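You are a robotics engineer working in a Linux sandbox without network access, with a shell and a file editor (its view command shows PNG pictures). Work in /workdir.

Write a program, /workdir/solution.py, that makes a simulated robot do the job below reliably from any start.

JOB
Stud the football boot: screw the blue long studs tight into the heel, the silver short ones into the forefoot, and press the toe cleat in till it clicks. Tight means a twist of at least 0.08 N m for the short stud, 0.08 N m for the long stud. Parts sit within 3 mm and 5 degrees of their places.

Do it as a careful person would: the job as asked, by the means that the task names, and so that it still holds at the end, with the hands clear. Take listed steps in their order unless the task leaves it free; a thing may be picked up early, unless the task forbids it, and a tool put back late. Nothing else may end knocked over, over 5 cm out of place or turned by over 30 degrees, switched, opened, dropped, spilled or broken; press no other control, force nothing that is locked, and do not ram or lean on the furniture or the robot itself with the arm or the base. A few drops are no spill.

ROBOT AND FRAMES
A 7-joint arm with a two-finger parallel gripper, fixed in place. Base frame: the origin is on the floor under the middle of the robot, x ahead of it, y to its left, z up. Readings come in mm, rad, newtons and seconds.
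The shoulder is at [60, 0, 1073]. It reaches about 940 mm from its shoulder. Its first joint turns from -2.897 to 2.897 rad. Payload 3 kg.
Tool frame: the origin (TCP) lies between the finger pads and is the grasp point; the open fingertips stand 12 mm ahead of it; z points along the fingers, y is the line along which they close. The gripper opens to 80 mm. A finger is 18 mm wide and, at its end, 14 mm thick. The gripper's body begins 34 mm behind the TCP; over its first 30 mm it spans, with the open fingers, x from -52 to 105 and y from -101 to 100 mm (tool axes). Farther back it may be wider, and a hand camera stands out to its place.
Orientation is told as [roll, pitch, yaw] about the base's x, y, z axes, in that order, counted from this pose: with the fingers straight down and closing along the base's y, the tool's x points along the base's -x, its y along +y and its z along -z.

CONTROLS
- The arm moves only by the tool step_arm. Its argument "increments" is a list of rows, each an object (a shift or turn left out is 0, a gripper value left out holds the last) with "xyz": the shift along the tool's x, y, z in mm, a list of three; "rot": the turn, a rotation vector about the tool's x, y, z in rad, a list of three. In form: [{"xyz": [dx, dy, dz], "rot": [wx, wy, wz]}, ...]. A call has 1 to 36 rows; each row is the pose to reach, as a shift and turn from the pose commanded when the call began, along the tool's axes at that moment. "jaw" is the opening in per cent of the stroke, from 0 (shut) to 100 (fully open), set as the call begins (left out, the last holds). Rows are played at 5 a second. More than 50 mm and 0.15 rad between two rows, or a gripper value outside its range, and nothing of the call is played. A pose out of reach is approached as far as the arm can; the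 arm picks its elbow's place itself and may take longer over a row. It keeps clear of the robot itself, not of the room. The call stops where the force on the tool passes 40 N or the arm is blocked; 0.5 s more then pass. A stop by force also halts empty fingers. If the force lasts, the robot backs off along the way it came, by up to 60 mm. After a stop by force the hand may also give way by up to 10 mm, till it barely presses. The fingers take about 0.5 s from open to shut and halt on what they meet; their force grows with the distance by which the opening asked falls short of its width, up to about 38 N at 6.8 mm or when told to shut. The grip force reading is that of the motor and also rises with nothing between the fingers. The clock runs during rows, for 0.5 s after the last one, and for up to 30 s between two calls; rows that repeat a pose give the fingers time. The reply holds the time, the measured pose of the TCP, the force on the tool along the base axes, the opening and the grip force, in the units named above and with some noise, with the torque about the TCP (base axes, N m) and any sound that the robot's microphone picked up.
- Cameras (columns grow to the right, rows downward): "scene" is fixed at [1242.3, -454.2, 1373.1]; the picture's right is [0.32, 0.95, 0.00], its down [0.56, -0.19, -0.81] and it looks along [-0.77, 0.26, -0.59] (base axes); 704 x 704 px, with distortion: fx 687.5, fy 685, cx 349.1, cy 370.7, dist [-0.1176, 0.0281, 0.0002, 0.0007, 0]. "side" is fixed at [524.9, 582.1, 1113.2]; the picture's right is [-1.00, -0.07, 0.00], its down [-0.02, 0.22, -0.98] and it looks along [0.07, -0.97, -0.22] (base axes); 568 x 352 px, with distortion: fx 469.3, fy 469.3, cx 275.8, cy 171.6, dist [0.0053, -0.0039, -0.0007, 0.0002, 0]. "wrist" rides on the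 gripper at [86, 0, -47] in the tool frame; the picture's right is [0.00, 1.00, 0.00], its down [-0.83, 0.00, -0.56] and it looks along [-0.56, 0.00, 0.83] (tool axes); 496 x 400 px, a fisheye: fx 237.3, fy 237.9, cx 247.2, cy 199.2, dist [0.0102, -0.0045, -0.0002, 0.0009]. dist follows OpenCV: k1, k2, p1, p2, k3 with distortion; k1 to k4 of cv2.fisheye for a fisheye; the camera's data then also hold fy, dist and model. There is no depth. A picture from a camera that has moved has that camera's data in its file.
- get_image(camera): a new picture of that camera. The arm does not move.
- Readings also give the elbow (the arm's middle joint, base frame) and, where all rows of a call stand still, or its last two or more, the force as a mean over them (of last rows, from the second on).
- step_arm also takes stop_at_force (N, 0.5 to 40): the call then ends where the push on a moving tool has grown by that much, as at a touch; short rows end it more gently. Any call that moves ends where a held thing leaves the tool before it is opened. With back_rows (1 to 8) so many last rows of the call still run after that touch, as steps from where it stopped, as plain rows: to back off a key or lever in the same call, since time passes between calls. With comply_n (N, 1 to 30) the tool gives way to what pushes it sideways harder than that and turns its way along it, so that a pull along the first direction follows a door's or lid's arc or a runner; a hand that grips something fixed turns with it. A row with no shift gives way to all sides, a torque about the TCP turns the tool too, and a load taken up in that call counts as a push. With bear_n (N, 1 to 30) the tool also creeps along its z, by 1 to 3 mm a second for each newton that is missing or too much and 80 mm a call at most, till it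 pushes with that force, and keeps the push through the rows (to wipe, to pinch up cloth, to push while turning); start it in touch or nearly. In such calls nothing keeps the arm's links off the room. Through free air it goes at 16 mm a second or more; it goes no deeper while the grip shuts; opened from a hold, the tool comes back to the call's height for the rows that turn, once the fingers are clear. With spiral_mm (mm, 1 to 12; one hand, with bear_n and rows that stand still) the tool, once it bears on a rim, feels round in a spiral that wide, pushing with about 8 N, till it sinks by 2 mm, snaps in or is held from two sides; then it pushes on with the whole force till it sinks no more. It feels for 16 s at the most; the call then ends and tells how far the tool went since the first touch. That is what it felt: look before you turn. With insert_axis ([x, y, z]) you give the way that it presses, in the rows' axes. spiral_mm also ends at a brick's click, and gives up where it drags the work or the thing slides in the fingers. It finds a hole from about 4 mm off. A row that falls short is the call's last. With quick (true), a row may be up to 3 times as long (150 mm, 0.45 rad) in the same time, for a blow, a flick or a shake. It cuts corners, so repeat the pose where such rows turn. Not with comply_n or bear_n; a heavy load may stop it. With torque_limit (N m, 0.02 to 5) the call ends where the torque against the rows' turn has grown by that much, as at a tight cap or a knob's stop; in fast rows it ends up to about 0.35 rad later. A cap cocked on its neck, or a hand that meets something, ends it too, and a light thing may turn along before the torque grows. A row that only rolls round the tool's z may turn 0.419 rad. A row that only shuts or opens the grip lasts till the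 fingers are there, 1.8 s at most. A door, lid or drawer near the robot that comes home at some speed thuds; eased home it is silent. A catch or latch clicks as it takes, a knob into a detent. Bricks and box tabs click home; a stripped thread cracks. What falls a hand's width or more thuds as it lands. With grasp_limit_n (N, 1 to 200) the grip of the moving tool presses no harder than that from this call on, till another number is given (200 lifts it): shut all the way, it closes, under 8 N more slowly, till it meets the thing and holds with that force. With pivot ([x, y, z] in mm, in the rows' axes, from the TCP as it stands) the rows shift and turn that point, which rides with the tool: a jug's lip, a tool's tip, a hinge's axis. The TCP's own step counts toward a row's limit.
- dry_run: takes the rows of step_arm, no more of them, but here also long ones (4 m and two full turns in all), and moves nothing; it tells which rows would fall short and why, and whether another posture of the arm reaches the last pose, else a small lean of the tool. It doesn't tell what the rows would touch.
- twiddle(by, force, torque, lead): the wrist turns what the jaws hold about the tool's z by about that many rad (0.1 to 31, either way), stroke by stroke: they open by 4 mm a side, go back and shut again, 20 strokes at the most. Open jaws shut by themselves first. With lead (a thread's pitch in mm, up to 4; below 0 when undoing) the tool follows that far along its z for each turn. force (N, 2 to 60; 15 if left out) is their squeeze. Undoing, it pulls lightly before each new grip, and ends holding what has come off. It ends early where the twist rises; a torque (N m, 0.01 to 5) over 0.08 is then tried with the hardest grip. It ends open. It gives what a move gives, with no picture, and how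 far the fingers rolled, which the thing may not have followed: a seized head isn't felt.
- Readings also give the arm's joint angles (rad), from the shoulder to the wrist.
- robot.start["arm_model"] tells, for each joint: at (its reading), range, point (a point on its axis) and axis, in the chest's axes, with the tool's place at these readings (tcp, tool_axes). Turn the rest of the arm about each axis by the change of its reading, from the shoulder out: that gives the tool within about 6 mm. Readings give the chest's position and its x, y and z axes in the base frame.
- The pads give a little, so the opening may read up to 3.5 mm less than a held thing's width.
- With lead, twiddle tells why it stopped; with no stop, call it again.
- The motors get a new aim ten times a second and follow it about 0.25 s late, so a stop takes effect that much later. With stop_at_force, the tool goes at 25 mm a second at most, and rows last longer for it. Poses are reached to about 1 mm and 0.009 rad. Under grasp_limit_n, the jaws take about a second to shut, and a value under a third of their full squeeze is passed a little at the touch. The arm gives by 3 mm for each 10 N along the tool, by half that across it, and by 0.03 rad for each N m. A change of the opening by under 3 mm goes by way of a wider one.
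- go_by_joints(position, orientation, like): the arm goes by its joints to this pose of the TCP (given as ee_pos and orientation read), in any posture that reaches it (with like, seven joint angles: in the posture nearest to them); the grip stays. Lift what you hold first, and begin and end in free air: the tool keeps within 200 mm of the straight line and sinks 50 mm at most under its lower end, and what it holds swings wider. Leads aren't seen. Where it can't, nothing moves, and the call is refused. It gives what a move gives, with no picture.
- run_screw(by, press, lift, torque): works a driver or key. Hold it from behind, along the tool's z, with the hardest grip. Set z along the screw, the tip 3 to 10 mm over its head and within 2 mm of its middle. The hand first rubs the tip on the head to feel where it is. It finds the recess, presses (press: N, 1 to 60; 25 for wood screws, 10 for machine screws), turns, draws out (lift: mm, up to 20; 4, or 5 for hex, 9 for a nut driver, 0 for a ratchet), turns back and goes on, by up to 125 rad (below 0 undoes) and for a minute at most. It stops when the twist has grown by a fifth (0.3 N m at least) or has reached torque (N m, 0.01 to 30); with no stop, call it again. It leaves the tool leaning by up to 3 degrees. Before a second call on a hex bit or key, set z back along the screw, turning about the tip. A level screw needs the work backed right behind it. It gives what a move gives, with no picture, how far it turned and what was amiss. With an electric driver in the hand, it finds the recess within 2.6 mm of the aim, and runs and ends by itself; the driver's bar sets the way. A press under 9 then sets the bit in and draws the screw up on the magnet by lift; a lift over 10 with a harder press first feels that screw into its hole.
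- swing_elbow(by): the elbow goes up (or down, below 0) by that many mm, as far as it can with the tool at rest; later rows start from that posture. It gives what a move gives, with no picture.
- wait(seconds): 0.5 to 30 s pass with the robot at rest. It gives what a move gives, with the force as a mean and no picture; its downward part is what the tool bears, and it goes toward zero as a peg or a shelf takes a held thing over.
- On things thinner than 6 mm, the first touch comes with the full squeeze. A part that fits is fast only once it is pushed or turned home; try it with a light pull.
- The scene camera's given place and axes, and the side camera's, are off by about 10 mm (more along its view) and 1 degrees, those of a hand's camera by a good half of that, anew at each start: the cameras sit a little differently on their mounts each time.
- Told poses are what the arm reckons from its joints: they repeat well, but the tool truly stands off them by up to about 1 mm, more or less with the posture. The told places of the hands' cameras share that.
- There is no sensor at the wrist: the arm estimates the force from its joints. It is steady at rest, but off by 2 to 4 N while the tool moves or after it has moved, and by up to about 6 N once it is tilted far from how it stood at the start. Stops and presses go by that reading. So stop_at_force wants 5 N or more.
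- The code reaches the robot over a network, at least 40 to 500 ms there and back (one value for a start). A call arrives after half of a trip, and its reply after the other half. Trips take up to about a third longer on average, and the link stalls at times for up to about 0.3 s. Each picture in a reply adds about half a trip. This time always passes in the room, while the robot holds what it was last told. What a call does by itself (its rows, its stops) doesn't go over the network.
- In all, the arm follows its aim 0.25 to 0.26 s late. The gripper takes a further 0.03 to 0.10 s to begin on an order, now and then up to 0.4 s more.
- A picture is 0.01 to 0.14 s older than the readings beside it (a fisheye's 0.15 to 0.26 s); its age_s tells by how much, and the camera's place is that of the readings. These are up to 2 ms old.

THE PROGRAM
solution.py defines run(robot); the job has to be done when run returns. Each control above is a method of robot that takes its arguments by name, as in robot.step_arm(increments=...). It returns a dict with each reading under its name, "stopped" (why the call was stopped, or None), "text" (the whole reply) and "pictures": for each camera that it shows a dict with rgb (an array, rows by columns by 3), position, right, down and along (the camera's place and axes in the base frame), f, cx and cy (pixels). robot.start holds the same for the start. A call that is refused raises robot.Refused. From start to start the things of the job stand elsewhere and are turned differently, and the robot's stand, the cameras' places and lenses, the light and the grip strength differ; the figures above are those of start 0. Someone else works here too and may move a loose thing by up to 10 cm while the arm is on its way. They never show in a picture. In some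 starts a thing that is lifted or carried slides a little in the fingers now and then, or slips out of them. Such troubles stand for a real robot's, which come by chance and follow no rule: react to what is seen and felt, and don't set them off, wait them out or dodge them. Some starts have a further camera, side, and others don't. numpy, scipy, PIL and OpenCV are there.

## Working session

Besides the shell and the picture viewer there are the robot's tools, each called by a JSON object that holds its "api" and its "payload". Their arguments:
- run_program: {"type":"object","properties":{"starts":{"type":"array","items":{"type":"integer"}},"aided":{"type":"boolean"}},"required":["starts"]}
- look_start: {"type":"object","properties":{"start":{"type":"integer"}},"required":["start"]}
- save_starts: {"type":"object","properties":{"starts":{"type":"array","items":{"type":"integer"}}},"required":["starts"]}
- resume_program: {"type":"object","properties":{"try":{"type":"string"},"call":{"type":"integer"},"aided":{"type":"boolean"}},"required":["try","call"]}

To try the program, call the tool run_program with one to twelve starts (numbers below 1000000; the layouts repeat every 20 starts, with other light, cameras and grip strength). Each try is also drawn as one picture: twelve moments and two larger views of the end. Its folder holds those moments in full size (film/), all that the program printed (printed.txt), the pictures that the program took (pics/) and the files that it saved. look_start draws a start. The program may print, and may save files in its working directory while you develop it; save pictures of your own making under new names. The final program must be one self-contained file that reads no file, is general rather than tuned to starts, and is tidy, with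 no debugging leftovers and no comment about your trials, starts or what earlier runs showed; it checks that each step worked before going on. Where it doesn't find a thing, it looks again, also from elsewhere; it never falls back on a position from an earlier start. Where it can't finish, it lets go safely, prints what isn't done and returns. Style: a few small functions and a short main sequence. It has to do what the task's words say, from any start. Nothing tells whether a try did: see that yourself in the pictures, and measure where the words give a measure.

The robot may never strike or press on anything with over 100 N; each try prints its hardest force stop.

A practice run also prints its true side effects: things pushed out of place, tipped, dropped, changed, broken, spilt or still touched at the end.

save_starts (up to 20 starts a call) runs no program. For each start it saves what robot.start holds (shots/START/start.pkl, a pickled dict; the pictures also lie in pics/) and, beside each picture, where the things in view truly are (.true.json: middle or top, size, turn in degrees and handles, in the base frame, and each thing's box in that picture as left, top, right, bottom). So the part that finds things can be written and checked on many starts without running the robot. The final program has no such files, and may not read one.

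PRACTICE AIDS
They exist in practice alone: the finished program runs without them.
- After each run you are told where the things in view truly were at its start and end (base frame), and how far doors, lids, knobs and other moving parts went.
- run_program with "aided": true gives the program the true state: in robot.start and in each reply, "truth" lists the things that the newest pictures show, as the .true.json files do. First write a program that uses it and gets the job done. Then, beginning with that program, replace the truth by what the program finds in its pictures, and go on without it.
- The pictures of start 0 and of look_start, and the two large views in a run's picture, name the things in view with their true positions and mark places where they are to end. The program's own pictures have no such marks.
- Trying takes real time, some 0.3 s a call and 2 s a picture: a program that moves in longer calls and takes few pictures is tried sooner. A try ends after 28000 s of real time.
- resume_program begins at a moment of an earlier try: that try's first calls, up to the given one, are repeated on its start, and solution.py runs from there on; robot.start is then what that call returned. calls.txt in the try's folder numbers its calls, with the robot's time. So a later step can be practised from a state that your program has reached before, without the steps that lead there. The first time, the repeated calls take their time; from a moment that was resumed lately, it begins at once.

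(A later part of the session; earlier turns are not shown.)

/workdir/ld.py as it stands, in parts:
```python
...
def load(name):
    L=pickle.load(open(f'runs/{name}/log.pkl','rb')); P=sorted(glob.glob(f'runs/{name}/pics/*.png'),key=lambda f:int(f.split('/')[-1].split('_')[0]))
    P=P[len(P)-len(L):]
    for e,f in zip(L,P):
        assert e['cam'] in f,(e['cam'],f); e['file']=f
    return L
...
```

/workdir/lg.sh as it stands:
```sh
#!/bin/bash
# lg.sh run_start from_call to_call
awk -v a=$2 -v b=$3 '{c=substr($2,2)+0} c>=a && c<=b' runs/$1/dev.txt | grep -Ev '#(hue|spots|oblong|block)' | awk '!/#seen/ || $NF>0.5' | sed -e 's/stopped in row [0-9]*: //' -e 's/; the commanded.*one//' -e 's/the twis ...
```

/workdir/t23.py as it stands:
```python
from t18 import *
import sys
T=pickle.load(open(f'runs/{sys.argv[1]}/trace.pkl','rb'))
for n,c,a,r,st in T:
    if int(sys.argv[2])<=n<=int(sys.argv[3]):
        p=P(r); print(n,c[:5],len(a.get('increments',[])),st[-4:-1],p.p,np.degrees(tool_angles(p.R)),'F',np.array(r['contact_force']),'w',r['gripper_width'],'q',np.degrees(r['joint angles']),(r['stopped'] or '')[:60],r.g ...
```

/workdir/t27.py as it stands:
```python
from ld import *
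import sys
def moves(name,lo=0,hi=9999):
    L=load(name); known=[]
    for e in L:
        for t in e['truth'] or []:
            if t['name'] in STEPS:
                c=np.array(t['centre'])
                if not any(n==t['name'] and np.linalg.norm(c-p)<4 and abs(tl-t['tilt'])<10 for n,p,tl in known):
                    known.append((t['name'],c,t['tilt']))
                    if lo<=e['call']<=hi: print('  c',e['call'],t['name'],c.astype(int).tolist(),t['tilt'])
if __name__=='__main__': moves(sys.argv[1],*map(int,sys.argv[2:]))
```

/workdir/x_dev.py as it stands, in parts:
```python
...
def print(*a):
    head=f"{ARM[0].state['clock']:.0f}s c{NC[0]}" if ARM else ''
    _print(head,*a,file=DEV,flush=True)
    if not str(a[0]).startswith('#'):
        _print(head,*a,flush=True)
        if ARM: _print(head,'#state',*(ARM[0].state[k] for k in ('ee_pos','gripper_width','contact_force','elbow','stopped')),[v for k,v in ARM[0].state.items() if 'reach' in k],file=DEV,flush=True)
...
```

{"api": "run_program", "payload": {"starts": [199,200,201,202,203,205,208,210,211,214,216,218], "aided": true}}

```text
start 199: the program ran to its end; ended at 6507 s after 2011 calls; force stops 0; side effects: toe cleat on the floor; picture: runs/039_start199/film.png
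truly, at the start (base frame, mm): football boot middle [36.0, 702.0, 792.0], turned 58.0 degrees; short stud middle [114.0, 561.0, 729.0], turned 23.0 degrees; short stud middle [288.0, 466.0, 729.0], turned -75.0 degrees; short stud middle [216.0, 386.0, 729.0], turned 13.0 degrees; short stud middle [253.0, 419.0, 729.0], turned -15.0 degrees; long stud middle [179.0, 589.0, 728.0], turned 94.0 degrees; long stud middle [79.0, 506.0, 732.0], turned -121.0 degrees; toe cleat middle [282.0, 531.0, 730.0], turned -69.0 degrees
truly, at the end (base frame, mm): football boot middle [36.0, 702.0, 792.0], turned 58.0 degrees; short stud middle [101.0, 746.0, 869.0], turned -63.0 degrees; short stud middle [17.0, 735.0, 869.0], turned 4.0 degrees; short stud middle [42.0, 783.0, 869.0], turned 1.0 degrees; short stud middle [75.0, 699.0, 869.0], turned -61.0 degrees; long stud middle [11.0, 612.0, 871.0], turned -176.0 degrees; long stud middle [-34.0, 640.0, 871.0], turned 128.0 degrees; toe cleat middle [677.0, 391.0, 10.0], turned 136.0 degrees; stud block middle [177.0, 488.0, 731.0], turned -45.0 degrees
truly, parts that move: shoe cleaner spray trigger turns from 0 (shut) to 20 (open) degrees: -0 at the start, -0 to -0 on the way, -0 at the end
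135s c57 Setback: the hand met something or lost what it held.
522s c161 Setback: the arm did not get where it was sent.
647s c212 Setback: the arm did not get where it was sent.
770s c264 Setback: the arm did not get where it was sent.
2243s c587 Setback: the fingers missed the toe cleat.
2389s c647 Setback: the hand met something or lost what it held.
4374s c1284 Setback: the arm did not get where it was sent.
6494s c2008 Not done: toe cleat (no toe cleat is to be found).
6507s c2011 real 7549 cpu 1225 MB 220

start 200: the program ran to its end; ended at 1757 s after 458 calls; force stops 0; side effects: none; picture: runs/039_start200/film.png
truly, at the start (base frame, mm): football boot middle [746.0, -48.0, 792.0], turned -103.0 degrees; short stud middle [734.0, -434.0, 729.0], turned 177.0 degrees; short stud middle [611.0, -408.0, 729.0], turned 46.0 degrees; short stud middle [648.0, -450.0, 740.0], turned -90.0 degrees; short stud middle [637.0, -546.0, 729.0], turned 73.0 degrees; long stud middle [731.0, -341.0, 732.0], turned -158.0 degrees; long stud middle [744.0, -472.0, 728.0], turned -110.0 degrees; toe cleat middle [649.0, -356.0, 746.0], turned 14.0 degrees
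truly, at the end (base frame, mm): football boot middle [746.0, -47.0, 792.0], turned -104.0 degrees; short stud middle [773.0, -73.0, 869.0], turned 145.0 degrees; short stud middle [765.0, -126.0, 869.0], turned 21.0 degrees; short stud middle [697.0, -110.0, 869.0], turned -39.0 degrees; short stud middle [708.0, -57.0, 869.0], turned -37.0 degrees; long stud middle [793.0, 34.0, 871.0], turned -26.0 degrees; long stud middle [741.0, 46.0, 871.0], turned 35.0 degrees; toe cleat middle [725.0, -156.0, 869.0], turned -104.0 degrees; stud block middle [670.0, -430.0, 731.0], turned -90.0 degrees; bamboo lacing stick middle [920.0, 25.0, 722.0], turned 65.0 degrees; cream polishing rag middle [1072.0, -233.0, 726.0], its own corners [[993.0, -207.0, 723.0], [995.0, -208.0, 729.0], [1144.0, -196.0, 729.0], [1142.0, -194.0, 723.0]], 55% lying open
truly, parts that move: shoe cleaner spray trigger turns from 0 (shut) to 20 (open) degrees: -0 at the start, -0 to -0 on the way, -0 at the end
1756s c457 The boot is studded.
1757s c458 real 2463 cpu 140 MB 194

start 201: the program ran to its end; ended at 2020 s after 517 calls; force stops 1, the hardest at 40 N; side effects: none; picture: runs/039_start201/film.png
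truly, at the start (base frame, mm): football boot middle [414.0, 445.0, 792.0], turned 71.0 degrees; short stud middle [553.0, 292.0, 729.0], turned 55.0 degrees; short stud middle [494.0, 237.0, 729.0], turned 45.0 degrees; short stud middle [703.0, 209.0, 729.0], turned -125.0 degrees; short stud middle [590.0, 137.0, 729.0], turned 29.0 degrees; long stud middle [617.0, 102.0, 732.0], turned -95.0 degrees; long stud middle [668.0, 118.0, 728.0], turned 62.0 degrees; toe cleat middle [662.0, 230.0, 730.0], turned -43.0 degrees; stud block middle [601.0, 205.0, 731.0], turned -45.0 degrees
truly, at the end (base frame, mm): football boot middle [414.0, 445.0, 792.0], turned 71.0 degrees; short stud middle [468.0, 504.0, 869.0], turned 141.0 degrees; short stud middle [402.0, 526.0, 869.0], turned -93.0 degrees; short stud middle [453.0, 452.0, 869.0], turned -55.0 degrees; short stud middle [389.0, 473.0, 869.0], turned 85.0 degrees; long stud middle [360.0, 369.0, 871.0], turned -99.0 degrees; long stud middle [410.0, 352.0, 871.0], turned -44.0 degrees; toe cleat middle [444.0, 552.0, 869.0], turned -108.0 degrees; bamboo lacing stick middle [456.0, 704.0, 722.0], turned 110.0 degrees; black canvas shoe middle [699.0, 725.0, 764.0], turned -146.0 degrees; white sneaker middle [456.0, 874.0, 773.0], turned -9.0 degrees; cream polishing rag middle [746.0, 629.0, 726.0], its own corners [[672.0, 592.0, 723.0], [674.0, 592.0, 729.0], [771.0, 705.0, 729.0], [767.0, 706.0, 723.0]], 55% lying open; striped lace middle [411.0, 902.0, 750.0]; stud block middle [601.0, 205.0, 731.0], turned -45.0 degrees; black canvas shoe middle [678.0, 833.0, 764.0], turned 39.0 degrees
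truly, parts that move: shoe cleaner spray trigger turns from 0 (shut) to 20 (open) degrees: -0 at the start, -0 to -0 on the way, -0 at the end
2017s c516 The boot is studded.
2020s c517 real 2732 cpu 155 MB 196

start 202: the program ran to its end; ended at 1833 s after 457 calls; force stops 0; side effects: none; picture: runs/039_start202/film.png
truly, at the start (base frame, mm): football boot middle [432.0, -441.0, 792.0], turned -41.0 degrees; short stud middle [297.0, -552.0, 729.0], turned 13.0 degrees; short stud middle [156.0, -693.0, 729.0], turned -73.0 degrees; short stud middle [98.0, -622.0, 729.0], turned -106.0 degrees; short stud middle [206.0, -688.0, 729.0], turned -106.0 degrees; long stud middle [263.0, -574.0, 742.0], turned -135.0 degrees; long stud middle [197.0, -509.0, 728.0], turned 82.0 degrees; toe cleat middle [183.0, -602.0, 746.0], turned -81.0 degrees; stud block middle [205.0, -601.0, 731.0], turned -135.0 degrees
truly, at the end (base frame, mm): football boot middle [433.0, -440.0, 792.0], turned -41.0 degrees; short stud middle [468.0, -427.0, 869.0], turned 104.0 degrees; short stud middle [467.0, -511.0, 869.0], turned -81.0 degrees; short stud middle [512.0, -459.0, 869.0], turned -135.0 degrees; short stud middle [424.0, -478.0, 869.0], turned -148.0 degrees; long stud middle [382.0, -361.0, 871.0], turned -18.0 degrees; long stud middle [348.0, -401.0, 871.0], turned 96.0 degrees; toe cleat middle [520.0, -507.0, 869.0], turned 139.0 degrees; bamboo lacing stick middle [704.0, -456.0, 722.0], turned 20.0 degrees; cream polishing rag middle [629.0, -746.0, 726.0], its own corners [[591.0, -672.0, 723.0], [592.0, -674.0, 729.0], [705.0, -771.0, 729.0], [706.0, -767.0, 723.0]], 55% lying open; black canvas shoe middle [725.0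, -699.0, 764.0], turned 124.0 degrees; stud block middle [205.0, -601.0, 731.0], turned -135.0 degrees; white sneaker middle [874.0, -457.0, 773.0], turned -99.0 degrees; black canvas shoe middle [833.0, -678.0, 764.0], turned -51.0 degrees
truly, parts that move: shoe cleaner spray trigger turns from 0 (shut) to 20 (open) degrees: -0 at the start, -0 to -0 on the way, -0 at the end
909s c225 Setback: the hand met something or lost what it held.
1831s c456 The boot is studded.
1833s c457 real 2495 cpu 164 MB 210

start 203: the program ran to its end; ended at 1884 s after 478 calls; force stops 1, the hardest at 40 N; side effects: none; picture: runs/039_start203/film.png
truly, at the start (base frame, mm): football boot middle [80.0, 654.0, 792.0], turned 102.0 degrees; short stud middle [229.0, 681.0, 729.0], turned 89.0 degrees; short stud middle [352.0, 559.0, 729.0], turned -49.0 degrees; short stud middle [264.0, 682.0, 729.0], turned 23.0 degrees; short stud middle [374.0, 677.0, 729.0], turned 47.0 degrees; long stud middle [277.0, 560.0, 732.0], turned 101.0 degrees; long stud middle [443.0, 556.0, 728.0], turned 43.0 degrees; toe cleat middle [333.0, 676.0, 730.0], turned 61.0 degrees
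truly, at the end (base frame, mm): football boot middle [80.0, 654.0, 792.0], turned 102.0 degrees; short stud middle [97.0, 731.0, 869.0], turned -3.0 degrees; short stud middle [44.0, 665.0, 869.0], turned -58.0 degrees; short stud middle [110.0, 679.0, 869.0], turned -63.0 degrees; short stud middle [28.0, 717.0, 869.0], turned 64.0 degrees; long stud middle [124.0, 571.0, 871.0], turned 95.0 degrees; long stud middle [72.0, 561.0, 871.0], turned 180.0 degrees; toe cleat middle [52.0, 761.0, 869.0], turned -78.0 degrees; bamboo lacing stick middle [-125.0, 870.0, 722.0], turned 155.0 degrees; cream polishing rag middle [133.0, 1022.0, 726.0], its own corners [[107.0, 943.0, 723.0], [108.0, 945.0, 729.0], [96.0, 1094.0, 729.0], [94.0, 1092.0, 723.0]], 55% lying open; stud block middle [330.0, 620.0, 731.0], turned 0.0 degrees; black canvas shoe middle [31.0, 1057.0, 764.0], turned -101.0 degrees
truly, parts that move: shoe cleaner spray trigger turns from 0 (shut) to 20 (open) degrees: -0 at the start, -0 to -0 on the way, -0 at the end
739s c216 Setback: the way down to the short stud is not clear.
1883s c477 The boot is studded.
1884s c478 real 2595 cpu 193 MB 204

start 205: the program ran to its end; ended at 2161 s after 566 calls; force stops 0; side effects: none; picture: runs/039_start205/film.png
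truly, at the start (base frame, mm): football boot middle [280.0, 630.0, 794.0], turned -96.0 degrees; short stud middle [479.0, 322.0, 729.0], turned -177.0 degrees; short stud middle [335.0, 334.0, 729.0], turned -82.0 degrees; short stud middle [307.0, 360.0, 729.0], turned 117.0 degrees; short stud middle [407.0, 441.0, 729.0], turned -3.0 degrees; long stud middle [361.0, 464.0, 732.0], turned 170.0 degrees; long stud middle [399.0, 247.0, 732.0], turned 87.0 degrees; toe cleat middle [434.0, 382.0, 746.0], turned 28.0 degrees
truly, at the end (base frame, mm): football boot middle [280.0, 631.0, 792.0], turned -96.0 degrees; short stud middle [310.0, 555.0, 869.0], turned -84.0 degrees; short stud middle [311.0, 609.0, 869.0], turned -78.0 degrees; short stud middle [244.0, 616.0, 869.0], turned -15.0 degrees; short stud middle [240.0, 562.0, 869.0], turned 162.0 degrees; long stud middle [263.0, 723.0, 871.0], turned 164.0 degrees; long stud middle [316.0, 717.0, 871.0], turned -140.0 degrees; toe cleat middle [274.0, 521.0, 869.0], turned -96.0 degrees; stud block middle [388.0, 365.0, 731.0], turned -40.0 degrees; bamboo lacing stick middle [230.0, 841.0, 722.0], turned 116.0 degrees; shoe cleaner spray trigger middle [665.0, 338.0, 900.0], turned to -0.0 degrees (shut 0.0, open 20.0); cream polishing rag middle [533.0, 770.0, 726.0], its own corners [[459.0, 733.0, 723.0], [462.0, 733.0, 729.0], [558.0, 847.0, 729.0], [555.0, 847.0, 723.0]], 55% lying open; sponge middle [636.0, 425.0, 736.0]
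truly, parts that move: shoe cleaner spray trigger turns from 0 (shut) to 20 (open) degrees: -0 at the start, -0 to -0 on the way, -0 at the end
1201s c278 Setback: the stud did not screw tight.
2159s c565 The boot is studded.
2161s c566 real 2843 cpu 212 MB 209

start 208: the program ran to its end; ended at 1929 s after 535 calls; force stops 0; side effects: none; picture: runs/039_start208/film.png
truly, at the start (base frame, mm): football boot middle [467.0, 572.0, 792.0], turned 125.0 degrees; short stud middle [668.0, 182.0, 729.0], turned 142.0 degrees; short stud middle [639.0, 218.0, 729.0], turned -3.0 degrees; short stud middle [640.0, 390.0, 729.0], turned 8.0 degrees; short stud middle [623.0, 347.0, 729.0], turned -161.0 degrees; long stud middle [673.0, 332.0, 742.0], turned -48.0 degrees; long stud middle [606.0, 270.0, 728.0], turned 14.0 degrees; toe cleat middle [773.0, 243.0, 746.0], turned -5.0 degrees
truly, at the end (base frame, mm): football boot middle [467.0, 572.0, 792.0], turned 125.0 degrees; short stud middle [452.0, 650.0, 869.0], turned -151.0 degrees; short stud middle [429.0, 569.0, 869.0], turned 148.0 degrees; short stud middle [485.0, 607.0, 869.0], turned -73.0 degrees; short stud middle [395.0, 610.0, 869.0], turned -27.0 degrees; long stud middle [496.0, 483.0, 871.0], turned -163.0 degrees; long stud middle [539.0, 513.0, 871.0], turned -162.0 degrees; toe cleat middle [399.0, 660.0, 869.0], turned -55.0 degrees; bamboo lacing stick middle [527.0, 774.0, 722.0], turned 110.0 degrees; white sneaker middle [527.0, 944.0, 773.0], turned -9.0 degrees; striped lace middle [482.0, 973.0, 750.0]
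truly, parts that move: shoe cleaner spray trigger turns from 0 (shut) to 20 (open) degrees: -0 at the start, -0 to -0 on the way, -0 at the end
1927s c534 The boot is studded.
1929s c535 real 2578 cpu 197 MB 205

start 210: the program ran to its end; ended at 1133 s after 415 calls; force stops 0; side effects: none; picture: runs/039_start210/film.png
truly, at the start (base frame, mm): football boot middle [501.0, 426.0, 792.0], turned -138.0 degrees; short stud middle [685.0, 269.0, 729.0], turned 143.0 degrees; short stud middle [642.0, 204.0, 740.0], turned -45.0 degrees; short stud middle [645.0, 317.0, 729.0], turned -155.0 degrees; short stud middle [699.0, 147.0, 740.0], turned -45.0 degrees; long stud middle [577.0, 263.0, 728.0], turned -19.0 degrees; long stud middle [654.0, 134.0, 732.0], turned -31.0 degrees; toe cleat middle [704.0, 96.0, 730.0], turned 85.0 degrees
truly, at the end (base frame, mm): football boot middle [501.0, 426.0, 792.0], turned -138.0 degrees; short stud middle [685.0, 269.0, 729.0], turned 143.0 degrees; short stud middle [642.0, 204.0, 740.0], turned -45.0 degrees; short stud middle [645.0, 317.0, 729.0], turned -155.0 degrees; short stud middle [699.0, 147.0, 740.0], turned -45.0 degrees; long stud middle [585.0, 466.0, 871.0], turned -108.0 degrees; long stud middle [592.0, 448.0, 749.0], turned -48.0 degrees; toe cleat middle [704.0, 96.0, 730.0], turned 85.0 degrees; stud block middle [672.0, 205.0, 731.0], turned -45.0 degrees; bamboo lacing stick middle [527.0, 704.0, 722.0], turned 110.0 degrees
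truly, parts that move: shoe cleaner spray trigger turns from 0 (shut) to 20 (open) degrees: -0 at the start, -0 to -0 on the way, -0 at the end
143s c62 Setback: the hand met something or lost what it held.
230s c101 Setback: the arm met something.
1127s c413 Not done: long stud, short stud, short stud, short stud, short stud, toe cleat (no long stud is to be found).
1133s c415 real 1698 cpu 167 MB 206

start 211: the program ran to its end; ended at 1863 s after 448 calls; force stops 0; side effects: none; picture: runs/039_start211/film.png
truly, at the start (base frame, mm): football boot middle [150.0, 678.0, 794.0], turned 74.0 degrees; short stud middle [216.0, 454.0, 729.0], turned -90.0 degrees; short stud middle [413.0, 406.0, 729.0], turned -32.0 degrees; short stud middle [327.0, 329.0, 729.0], turned -98.0 degrees; short stud middle [285.0, 521.0, 729.0], turned 37.0 degrees; long stud middle [228.0, 416.0, 732.0], turned -38.0 degrees; long stud middle [263.0, 392.0, 732.0], turned 17.0 degrees; toe cleat middle [298.0, 480.0, 746.0], turned -77.0 degrees; stud block middle [318.0, 417.0, 731.0], turned -45.0 degrees; shoe cleaner spray trigger middle [594.0, 409.0, 900.0], turned to -0.0 degrees (shut 0.0, open 20.0)
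truly, at the end (base frame, mm): football boot middle [147.0, 684.0, 794.0], turned 76.0 degrees; short stud middle [120.0, 709.0, 871.0], turned -4.0 degrees; short stud middle [185.0, 692.0, 871.0], turned -8.0 degrees; short stud middle [128.0, 762.0, 871.0], turned -126.0 degrees; short stud middle [196.0, 745.0, 871.0], turned -9.0 degrees; long stud middle [99.0, 602.0, 872.0], turned -2.0 degrees; long stud middle [150.0, 589.0, 872.0], turned 53.0 degrees; toe cleat middle [168.0, 791.0, 872.0], turned -106.0 degrees; bamboo lacing stick middle [204.0, 859.0, 722.0], turned 112.0 degrees; white sneaker middle [173.0, 1086.0, 773.0], turned -9.0 degrees; striped lace middle [128.0, 1114.0, 750.0]; black canvas shoe middle [416.0, 937.0, 764.0], turned -146.0 degrees
truly, parts that move: shoe cleaner spray trigger turns from 0 (shut) to 20 (open) degrees: -0 at the start, -0 to -0 on the way, -0 at the end
346s c95 Setback: the hand met something or lost what it held.
408s c120 Setback: the robot refused a move (row 1 steps farther than a row can; nothing moved).
1861s c447 The boot is studded.
1863s c448 real 2667 cpu 156 MB 204

start 214: the program ran to its end; ended at 1571 s after 356 calls; force stops 1, the hardest at 40 N; side effects: none; picture: runs/039_start214/film.png
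truly, at the start (base frame, mm): football boot middle [602.0, 486.0, 792.0], turned -151.0 degrees; short stud middle [738.0, 219.0, 729.0], turned -90.0 degrees; short stud middle [899.0, 237.0, 728.0], turned 168.0 degrees; short stud middle [682.0, 252.0, 729.0], turned 29.0 degrees; short stud middle [673.0, 351.0, 729.0], turned 149.0 degrees; long stud middle [727.0, 379.0, 732.0], turned 167.0 degrees; long stud middle [765.0, 307.0, 742.0], turned -46.0 degrees; toe cleat middle [767.0, 185.0, 730.0], turned 123.0 degrees
truly, at the end (base frame, mm): football boot middle [602.0, 486.0, 792.0], turned -151.0 degrees; short stud middle [556.0, 418.0, 869.0], turned -115.0 degrees; short stud middle [523.0, 479.0, 869.0], turned -44.0 degrees; short stud middle [569.0, 507.0, 869.0], turned 17.0 degrees; short stud middle [601.0, 448.0, 869.0], turned 68.0 degrees; long stud middle [667.0, 552.0, 871.0], turned -26.0 degrees; long stud middle [693.0, 506.0, 871.0], turned 69.0 degrees; toe cleat middle [508.0, 427.0, 869.0], turned -151.0 degrees; stud block middle [764.0, 277.0, 731.0], turned -46.0 degrees; bamboo lacing stick middle [597.0, 774.0, 722.0], turned 110.0 degrees
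truly, parts that move: shoe cleaner spray trigger turns from 0 (shut) to 20 (open) degrees: -0 at the start, -0 to -0 on the way, -0 at the end
1569s c355 The boot is studded.
1571s c356 real 2202 cpu 104 MB 196

start 216: the program ran to its end; ended at 1869 s after 438 calls; force stops 0; side effects: none; picture: runs/039_start216/film.png
truly, at the start (base frame, mm): football boot middle [376.0, 555.0, 792.0], turned -73.0 degrees; short stud middle [535.0, 478.0, 729.0], turned -56.0 degrees; short stud middle [606.0, 403.0, 740.0], turned -12.0 degrees; short stud middle [645.0, 394.0, 740.0], turned -12.0 degrees; short stud middle [528.0, 357.0, 729.0], turned 69.0 degrees; long stud middle [612.0, 357.0, 732.0], turned -92.0 degrees; long stud middle [664.0, 483.0, 728.0], turned 60.0 degrees; toe cleat middle [768.0, 473.0, 726.0], turned -171.0 degrees
truly, at the end (base frame, mm): football boot middle [376.0, 555.0, 792.0], turned -73.0 degrees; short stud middle [367.0, 476.0, 869.0], turned 27.0 degrees; short stud middle [413.0, 547.0, 869.0], turned 87.0 degrees; short stud middle [349.0, 527.0, 869.0], turned 32.0 degrees; short stud middle [434.0, 497.0, 869.0], turned 23.0 degrees; long stud middle [324.0, 633.0, 871.0], turned -81.0 degrees; long stud middle [375.0, 648.0, 871.0], turned -26.0 degrees; toe cleat middle [415.0, 451.0, 869.0], turned 107.0 degrees; stud block middle [630.0, 420.0, 731.0], turned -12.0 degrees; bamboo lacing stick middle [175.0, 670.0, 722.0], turned 155.0 degrees; shoe cleaner spray trigger middle [831.0, 610.0, 900.0], turned to -0.0 degrees (shut 0.0, open 20.0)
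truly, parts that move: shoe cleaner spray trigger turns from 0 (shut) to 20 (open) degrees: -0 at the start, -0 to -0 on the way, -0 at the end
1866s c437 The boot is studded.
1869s c438 real 2621 cpu 137 MB 196

start 218: the program ran to its end; ended at 1867 s after 483 calls; force stops 0; side effects: none; picture: runs/039_start218/film.png
truly, at the start (base frame, mm): football boot middle [460.0, 421.0, 792.0], turned 48.0 degrees; short stud middle [515.0, 209.0, 729.0], turned -168.0 degrees; short stud middle [703.0, 163.0, 729.0], turned -57.0 degrees; short stud middle [603.0, 282.0, 729.0], turned 1.0 degrees; short stud middle [594.0, 94.0, 729.0], turned -119.0 degrees; long stud middle [643.0, 237.0, 732.0], turned -120.0 degrees; long stud middle [564.0, 155.0, 732.0], turned -67.0 degrees; toe cleat middle [542.0, 246.0, 746.0], turned -131.0 degrees
truly, at the end (base frame, mm): football boot middle [460.0, 421.0, 792.0], turned 48.0 degrees; short stud middle [449.0, 457.0, 869.0], turned 19.0 degrees; short stud middle [481.0, 500.0, 869.0], turned -160.0 degrees; short stud middle [498.0, 411.0, 869.0], turned 134.0 degrees; short stud middle [533.0, 453.0, 869.0], turned 73.0 degrees; long stud middle [381.0, 373.0, 871.0], turned -102.0 degrees; long stud middle [420.0, 337.0, 871.0], turned 132.0 degrees; toe cleat middle [530.0, 507.0, 869.0], turned -133.0 degrees; bamboo lacing stick middle [456.0, 704.0, 722.0], turned 110.0 degrees; cream polishing rag middle [746.0, 629.0, 726.0], its own corners [[672.0, 591.0, 723.0], [674.0, 592.0, 729.0], [771.0, 705.0, 729.0], [767.0, 706.0, 723.0]], 55% lying open; black canvas shoe middle [699.0, 725.0, 764.0], turned -146.0 degrees; stud block middle [597.0, 202.0, 731.0], turned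 -51.0 degrees; black canvas shoe middle [678.0, 833.0, 764.0], turned 39.0 degrees; white sneaker middle [457.0, 874.0, 773.0], turned -9.0 degrees
truly, parts that move: shoe cleaner spray trigger turns from 0 (shut) to 20 (open) degrees: -0 at the start, -0 to -0 on the way, -0 at the end
1865s c482 The boot is studded.
1866s c483 real 2578 cpu 182 MB 196
```

```bash
cd /workdir; bash lg.sh 039_start210 38 125 170 | grep -v '#fit'; python3 t27.py 039_start210 30 130; python3 t23.py 039_start210 58 63 | cut -c1-220;  python3 t23.py 039_start210 98 103 | cut -c1-250
```

```text
c38 #survey s0.52@688,270 s0.52@647,318 s0.51@645,204 l0.51@576,265 s0.47@701,146 s0.43@712,93 s0.38@700,94 l0.38@655,133 s0.36@427,237 s0.26@470,193 s0.22@508,157 s0.22@
c38 #views [(1.3, -13, 320, 790), (1.3, -173, 160, 790), (1.3, 107, 80, 790)]
c46 #seen []
c46 #views [(1.3, 113, 100, 790), (1.3, -87, 260, 790), (1.3, 13, 360, 790)]
c53 #seen [('short stud', 0, [699.8, 145.9, 740.0]), ('long stud', 0, [655.6, 132.9, 729.5])]
c53 #grip 0.33 margin 3.5 close False angles [-126. 0. -0.] in hand [-0. -0. 10.] open 26.8 release None
c56 #wrist 161 7
c58 #lowered False [0.1 0.4 0.3]
c59 #width 15.0 expected 16.8 force 38.3
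c62 #heard thud
c62 #stopped the held thing left the tool; the commanded pose is now the m [586.9, 464.7, 901.4] 0.0
c62 Setback: the hand met something or lost what it held.
c62 #state [586.9, 464.7, 901.4] 0.0 [-0.1, -0.9, 2.6] [241.0, 184.1, 1273.1] the held thing left the tool []
c77 #boot 0.73 [[-0.1, 0.7, 0.0], [0.4, -0.0, 0.0]]
c77 #survey s0.91@700,146 s0.52@688,270 s0.51@645,204 s0.43@712,93 s0.38@700,94 s0.36@427,237 s0.26@470,193 s0.22@508,157 s0.22@716,185 s0.55@649,311 l0.52@563,325 s0.43@
c78 #views [(1.3, 41, 360, 930), (1.3, -119, 200, 930), (1.3, 141, 100, 930)]
c85 #seated [(-53, 0.34, 2), (-83, 0.31, -1), (-72, 0.33, 0)] [-5.5 -7.1 3.8] [0.95, 1.1, 0.93]
c85 #views [(1.4, 63, 100, 790), (1.4, -137, 120, 790), (1.5, -37, 360, 790)]
c92 #seen [('long stud', 107, [567.1, 323.9, 728.8])]
c92 #grip 2.64 margin 3.5 close False angles [-36. -10. -0.] in hand [1.5 0. 6.2] open 28.5 release -26
c94 #wrist 39 -13
c96 #lowered False [-0. 0.1 -0.5]
c97 #width 17.5 expected 18.5 force 38.4
c101 #stopped the arm was blocked (forearm on something outside); the comma [571.3, 156.6, 769.6] 17.5
c101 Setback: the arm met something.
c101 #state [571.3, 156.6, 769.6] 17.5 [-0.6, 0.4, 0.4] [183.0, 255.1, 1236.9] the arm was blocked (forearm on something outside) []
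c106 #wrist 135 21
c108 #set down [-0.6 -0.3 -0.7] 17.5
  c 41 long stud [563, 325, 728] 107
  c 61 long stud [654, 132, 756] 2
  c 66 long stud [592, 448, 749] 0
  c 99 long stud [564, 327, 754] 106
  c 115 long stud [568, 157, 728] 107
58 step_ 7 ['take', 'lower', 'touch'] [656. 133. 740.] [-126.   -0.   -0.] F [ 0. -2.  1.] w 26.6 q [ 20.  43.  -7. 110.  10.  27. -49.]   
59 step_ 1 ['fetch', 'take', 'take'] [656. 133. 740.] [-126.   -0.   -0.] F [-0. -0.  1.] w 15.0 q [ 20.  43.  -7. 110.  10.  27. -49.]   
60 step_ 1 ['rise', 'move', 'glide'] [655. 133. 764.] [-126.   -0.   -0.] F [-1.  0.  0.] w 15.0 q [ 20.  39.  -7. 112.  10.  29. -48.]   
62 step_ 17 ['approach', 'travel', 'glide'] [587. 465. 901.] [-139.   -0.    0.] F [-0. -1.  3.] w 0.0 q [48. 38. -8. 89.  6. 53. -3.] stopped in row 17: the held thing left the tool; the command thud 
63 step_ 1 ['<lambda>', 'recover', 'let_go'] [587. 465. 901.] [-139.   -0.    0.] F [ 1. -1.  3.] w 24.8 q [48. 38. -8. 89.  6. 53. -3.]   
98 step_ 1 ['rise', 'move', 'glide'] [566. 324. 759.] [-36. -10.   0.] F [-0. -2.  1.] w 17.5 q [  15.   41.   16.  111.   -3.   34. -114.]   
100 step_ 22 ['approach', 'travel', 'glide'] [573. 213. 768.] [-176.    0.    0.] F [ 0.  1. -0.] w 17.5 q [ 43.  35. -18. 123.  24.  26.   2.]   
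101 step_ 13 ['approach', 'travel', 'glide'] [571. 157. 770.] [117. -25.  -1.] F [-1.  0.  0.] w 17.5 q [ 77.  50. -48. 128.  30.  21.  73.] stopped in row 13: the arm was blocked (forearm on something  
102 step_ 1 ['<lambda>', 'recover', 'let_go'] [571. 156. 794.] [117. -25.  -1.] F [-2. -1.  0.] w 17.5 q [ 80.  47. -52. 130.  28.  23.  74.]   
103 step_ 10 ['approach', 'travel', 'glide'] [569. 159. 753.] [ 97. -10.  -0.] F [-2.  0.  1.] w 17.5 q [ 65.  45. -40. 124.  40.  29.  78.]   
```

```bash
cd /workdir && bash lg.sh 039_start199 560 650 170 | grep -Ev '#(fit|views)'; python3 t27.py 039_start199 500 700; python3 t23.py 039_start199 640 648 | cut -c1-250
```

```text
c561 #twiddle 10.245 6 [-1.1 -0.5 5.9] 25.9 0.155 TORQ
c564 #twist -0.2
c564 #tight [15.1, 16.6] 24.5
c574 #seated [(202, 0.85, 0), (208, 0.79, -2), (11, 0.47, -2)] [0. 0. 3.8] [0.74, 0.94, 0.92]
c580 #seen [('toe cleat', 180, [281.2, 530.7, 730.5])]
c580 #grip 3.72 margin 3.5 close False angles [-159. -10. -0.] in hand [ 0. -0. 5.] open 21.9 release -10
c582 #wrist 123 33
c585 #lowered False [ 0.8 -0.5 0.3]
c587 #width 0.0 expected 11.9 force 20.0
c587 Setback: the fingers missed the toe cleat.
c587 #state [279.9, 530.6, 735.8] 0.0 [-0.5, -1.2, -1.1] [76.2, 269.9, 1255.9] None []
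c602 #survey s0.21@-21,601^ s0.21@-54,532 s0.20@-65,541 s0.22@-24,604^ s0.22@138,693 s0.22@189,259 s0.24@-22,601^ s0.24@432,484 s0.21@190,258 s0.20@138,693 s0.24@-55,532 
c608 #seen [('toe cleat', 180, [321.6, 484.8, 730.5])]
c608 #grip 3.73 margin 3.5 close False angles [-165. -20. -0.] in hand [-0. 0. 5.] open 21.9 release -20
c613 #wrist 104 50
c616 #lowered True [-0.3 0.1 -0.5]
c618 #width 11.5 expected 11.9 force 25.2
c624 #wrist 143 108
c626 #set down [-0.1 -0.7 0.2] 11.5
c637 #seen [('toe cleat', 180, [339.8, 394.0, 730.5])]
c637 #grip 3.08 margin 3.5 close False angles [-6. 52. -0.] in hand [1.5 0. 9.5] open 37.9 release -32
c640 #wrist 109 6
c642 #lowered True [-0.3 -0.2 -0.5]
c644 #width 27.0 expected 27.9 force 24.4
c647 #heard thud, thud, thud
c647 #stopped the held thing left the tool; the commanded pose is now the m [333.4, 390.5, 931.6] 0.0
c647 Setback: the hand met something or lost what it held.
c647 #state [333.4, 390.5, 931.6] 0.0 [0.4, 0.0, 1.0] [109.0, 70.0, 1388.2] the held thing left the tool []
  c 526 short stud [114, 560, 755] 1
  c 536 short stud [161, 619, 729] 0
  c 549 short stud [160, 618, 755] 3
  c 552 short stud [101, 745, 892] 3
  c 569 short stud [101, 746, 869] 0
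  c 580 toe cleat [322, 485, 730] 180
  c 620 toe cleat [322, 485, 755] 179
  c 646 toe cleat [340, 394, 755] 180
  c 652 toe cleat [677, 391, 10] 180
640 step_ 1 ['settle', 'move', 'glide'] [331. 395. 782.] [-6. 52. -0.] F [-0. -1.  2.] w 37.8 q [ 85.  28. -17. 136. -88.  42. -22.]   
641 step_ 10 ['take', 'lower', 'touch'] [331. 394. 743.] [-6. 52.  0.] F [ 0. -0.  1.] w 37.8 q [ 86.  35. -18. 133. -91.  40. -16.]   
642 step_ 11 ['take', 'lower', 'touch'] [331. 395. 735.] [-6. 52. -0.] F [-0. -1.  2.] w 37.8 q [ 86.  37. -18. 132. -91.  41. -16.] stopped in row 11: the force on the tool changed by as much   
643 step_ 1 ['rise', 'move', 'glide'] [331. 395. 736.] [-6. 52. -0.] F [-0. -1.  2.] w 37.8 q [ 86.  36. -18. 132. -91.  41. -16.]   
644 step_ 1 ['fetch', 'take', 'take'] [331. 395. 736.] [-6. 52. -0.] F [-1. -2.  2.] w 27.0 q [ 86.  36. -18. 132. -91.  41. -16.]   
645 step_ 1 ['rise', 'move', 'glide'] [331. 395. 760.] [-6. 52. -0.] F [-0. -1.  0.] w 27.0 q [ 86.  32. -18. 134. -89.  41. -19.]   
647 step_ 22 ['approach', 'travel', 'glide'] [333. 390. 932.] [-25.  -0.   0.] F [0. 0. 1.] w 0.0 q [  62.    1.   -7.  141.    1.   39. -101.] stopped in row 13: the held thing left the tool; the command thud, thud, thud 
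648 step_ 1 ['<lambda>', 'recover', 'let_go'] [334. 391. 932.] [-25.  -0.   0.] F [-0. -1.  0.] w 24.8 q [  62.    1.   -7.  141.    1.   39. -101.]   
```

```bash
cd /workdir && python3 t23.py 039_start211 92 122 | cut -c1-215 | sed -e 's/stopped in row/row/'; bash lg.sh 039_start211 93 135 140 | grep -Ev '#(fit|views|state)'; python3 t27.py 039_start211 80 140; python3 - <<'E'
from ld import *
L=load('039_start211'); last=None
for e in L:
    for t in e['truth'] or []:
        if t['name']=='football boot':
            k=(np.round(t['centre']).tolist(),t['yaw'],t['tilt'])
            if k!=last: print(e['call'],k); last=k
E
```

```text
92 step_ 1 ['fetch', 'take', 'take'] [263. 391. 734.] [45.  0. -0.] F [-0.  0. -0.] w 15.6 q [  41.   30.   14.  142.  -40.   11. -133.]   
93 step_ 1 ['rise', 'move', 'glide'] [263. 391. 759.] [45.  0. -0.] F [ 0. -0. -2.] w 15.6 q [  36.   26.   19.  144.  -37.   14. -135.]   
95 step_ 11 ['approach', 'travel', 'glide'] [229. 364. 753.] [-5.  0. -0.] F [ 0.  1. -2.] w 0.0 q [ 53.  23.   7. 152. -24.   6. -92.] row 11: the held thing left the tool; the command  
96 step_ 1 ['<lambda>', 'recover', 'let_go'] [229. 364. 753.] [-5. -0. -0.] F [-0.  1. -1.] w 25.1 q [ 53.  23.   7. 152. -24.   7. -92.]   
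97 step_ 2 ['rise', 'move', 'glide'] [228. 363. 783.] [-5. -0.  0.] F [-0.  0. -4.] w 25.1 q [ 47.  17.  13. 154. -20.  11. -95.]   
98 step_ 7 ['rise', 'move', 'glide'] [228. 364. 970.] [-5. -0.  0.] F [ 1. -0. -2.] w 25.1 q [  42.  -18.   24.  153.   11.   44. -118.]   
100 step_ 16 ['search_patch', 'move', 'glide'] [ 300.  399. 1059.] [-121.    0.    0.] F [-0.  0. -2.] w 80.0 q [ 21. -16.  36. 135.  11.  59.  -8.]   
101 swing 0 ['recover', 'survey', 'find_block'] [ 300.  399. 1059.] [-121.    0.    0.] F [-0.  0. -2.] w 80.0 q [ 21. -16.  36. 135.  11.  59.  -9.]   ['row 1']
103 step_ 13 ['look_down', 'move', 'glide'] [307. 428. 965.] [148.   0.   0.] F [ 1.  0. -0.] w 80.0 q [ 10.  -1.  50. 136.   1.  44.  92.]   
105 step_ 13 ['look_down', 'move', 'glide'] [312. 407. 966.] [-121.   -0.   -0.] F [0. 1. 1.] w 80.0 q [ 14.  -4.  44. 139.   4.  44.  -4.]   
107 step_ 13 ['look_down', 'move', 'glide'] [333. 412. 965.] [-32.   0.  -0.] F [-0.  0. -1.] w 80.0 q [ 17.  -1.  40. 136.   1.  44. -92.]   
109 step_ 13 ['look_down', 'move', 'glide'] [328. 433. 965.] [59.  0. -0.] F [-0. -1. -1.] w 80.0 q [  17.    2.   41.  133.   -2.   45. -179.]   
111 step_ 11 ['look_round', 'travel', 'glide'] [224. 341. 789.] [64. -0.  0.] F [ 0. -0.  1.] w 80.0 q [  31.   15.   26.  157.  -34.   12. -155.]   
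113 step_ 22 ['look_round', 'travel', 'glide'] [236. 384. 790.] [-81.   0.  -0.] F [-0. -1. -1.] w 80.0 q [ 62.  17.   3. 151.  -4.  13. -31.]   
114 step_ 3 ['look_round', 'travel', 'glide'] [238. 388. 790.] [-96.   0.   0.] F [-0.  0. -1.] w 80.0 q [ 65.  17.   0. 150.  -1.  13. -18.]   
116 step_ 17 ['look_round', 'travel', 'glide'] [259. 357. 789.] [164.   0.  -0.] F [-0. -0. -1.] w 80.0 q [ 83.  17. -17. 153.  24.  12.  59.]   
118 step_ 22 ['approach', 'travel', 'glide'] [246. 358. 770.] [-50.   0.  -0.] F [ 0.  0. -1.] w 28.5 q [ 51.  19.   8. 153. -17.   9. -55.]   
119 step_ 22 ['approach', 'travel', 'glide'] [234. 362. 752.] [66. 42. -0.] F [ 2. -1. -1.] w 28.5 q [ -27.   66.   57.  153. -164.   44.  -83.]   
121 step_ 1 ['<lambda>', 'recover', 'let_go'] [235. 361. 752.] [66. 42. -0.] F [ 1. -0. -1.] w 33.6 q [ -28.   66.   57.  153. -164.   44.  -83.]   
122 step_ 2 ['rise', 'move', 'glide'] [234. 361. 783.] [66. 42. -0.] F [ 1. -0. -2.] w 33.6 q [ -31.   62.   62.  156. -158.   43.  -84.]   
c95 #stopped the held thing left the tool; the commanded pose is now the m [228.8, 363.8, 753.2] 0.0
c95 Setback: the hand met something or lost what it held.
c110 #survey s0.22@573,414 s0.21@311,208 s0.77@215,454 s0.55@414,405 s0.55@327,326 l0.53@235,363 s0.52@286,522 s0.26@360,398 s0.26@304,482 s
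c117 #seen [('long stud', 107, [236.2, 363.1, 728.8])]
c117 #grip 2.4 margin 3.5 close False angles [66. 52. -0.] in hand [-3. 0. 6.5] open 28.5 release -14
c120 Setback: the robot refused a move (row 1 steps farther than a row can; nothing moved).
  c 94 long stud [262, 393, 757] 2
  c 99 long stud [235, 361, 728] 107
5 ([150.0, 678.0, 794.0], 74.0, 1)
74 ([149.0, 679.0, 794.0], 74.0, 1)
227 ([148.0, 680.0, 794.0], 75.0, 1)
271 ([148.0, 681.0, 794.0], 75.0, 1)
310 ([147.0, 682.0, 794.0], 76.0, 1)
374 ([147.0, 683.0, 794.0], 75.0, 1)
412 ([147.0, 684.0, 794.0], 76.0, 1)
```

```bash
cd /workdir && for c in 161 212 264; do python3 t23.py 039_start199 $((c-4)) $c | cut -c1-215 | sed -e 's/stopped in row/row/'; bash lg.sh 039_start199 $((c-12)) $c 140 | grep -E '#(grip|seen)' | tail -2; echo; done
```

```text
157 swing 0 ['fetch', 'set_down', 'approach'] [ 49. 454. 752.] [-169.  -29.    0.] F [-1. -0.  1.] w 17.6 q [145.  37. -43. 142. -18.  13. 115.]   ['row 1']
158 step_ 1 ['settle', 'move', 'glide'] [ 49. 454. 752.] [-169.  -29.    0.] F [-0. -1.  2.] w 17.6 q [145.  37. -43. 142. -18.  13. 115.]   ["row 1 (row 1: the arm would meet the robot's body; short by 0.0 mm and 0
159 step_ 1 ['settle', 'move', 'glide'] [ 49. 454. 752.] [-169.  -29.    0.] F [-0. -1.  2.] w 17.6 q [145.  37. -43. 142. -18.  13. 115.]   ["row 1 (row 1: the arm would meet the robot's body; short by 0.0 mm and 0
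160 step_ 3 ['set_down', 'lower', 'touch'] [ 49. 454. 751.] [-169.  -29.    0.] F [ 0. -1.  0.] w 17.6 q [144.  38. -43. 142. -18.  13. 115.]   ["row 2 (row 2: the arm would meet the robot's body; short by 6.0 mm an
161 step_ 21 ['set_down', 'lower', 'touch'] [ 49. 453. 746.] [-170.  -30.    0.] F [-0. -1.  1.] w 17.6 q [144.  39. -42. 142. -22.  13. 119.]   ["row 10 (row 10: the arm would meet the robot's body; short by 4.0 mm

208 swing 0 ['fetch', 'set_down', 'approach'] [ 35. 467. 753.] [-148.  -29.    0.] F [ 0. -2.  0.] w 17.6 q [144.  39. -46. 142. -42.   1. 117.]   ['row 1']
209 step_ 1 ['settle', 'move', 'glide'] [ 35. 467. 753.] [-148.  -29.    0.] F [-0. -2.  0.] w 17.6 q [144.  39. -46. 142. -42.   1. 117.]   ["row 1 (row 1: the arm would meet the robot's body; short by 1.0 mm and 0
210 step_ 1 ['settle', 'move', 'glide'] [ 35. 467. 753.] [-148.  -29.    0.] F [-1. -2.  0.] w 17.6 q [144.  39. -46. 142. -42.   1. 117.]   ["row 1 (row 1: the arm would meet the robot's body; short by 1.0 mm and 0
211 step_ 3 ['set_down', 'lower', 'touch'] [ 35. 467. 753.] [-148.  -29.    0.] F [-1. -1.  0.] w 17.6 q [144.  39. -46. 142. -42.   1. 117.]   ["row 1 (row 1: the arm would meet the robot's body; short by 3.0 mm an
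212 step_ 22 ['set_down', 'lower', 'touch'] [ 35. 467. 752.] [-148.  -29.    0.] F [-2. -2.  1.] w 17.6 q [144.  39. -46. 142. -42.   1. 117.]   ["row 4 (row 4: the arm would meet the robot's body; short by 3.0 mm a

260 swing 0 ['fetch', 'set_down', 'approach'] [ 34. 468. 753.] [-168.  -29.    0.] F [-1.  0.  1.] w 17.3 q [144.  38. -41. 139. -19.  15. 115.]   ['row 1']
261 step_ 1 ['settle', 'move', 'glide'] [ 34. 468. 753.] [-168.  -29.    0.] F [-1.  1.  1.] w 17.3 q [144.  38. -41. 139. -19.  15. 115.]   ["row 1 (row 1: the arm would meet the robot's body; short by 0.0 mm and 0
262 step_ 1 ['settle', 'move', 'glide'] [ 34. 468. 753.] [-168.  -29.    0.] F [-1. -0.  1.] w 17.3 q [144.  38. -41. 139. -19.  15. 115.]   ["row 1 (row 1: the arm would meet the robot's body; short by 0.0 mm and 0
263 step_ 3 ['set_down', 'lower', 'touch'] [ 34. 468. 753.] [-168.  -29.    0.] F [-2.  0.  2.] w 17.3 q [144.  38. -41. 139. -19.  15. 115.]   ["row 1 (row 1: the arm would meet the robot's body; short by 4.0 mm an
264 step_ 22 ['set_down', 'lower', 'touch'] [ 34. 468. 745.] [-168.  -30.    0.] F [ 0. -2.  1.] w 17.3 q [143.  39. -41. 139. -21.  15. 118.]   ["row 10 (row 10: the arm would meet the robot's body; short by 3.0 mm
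```

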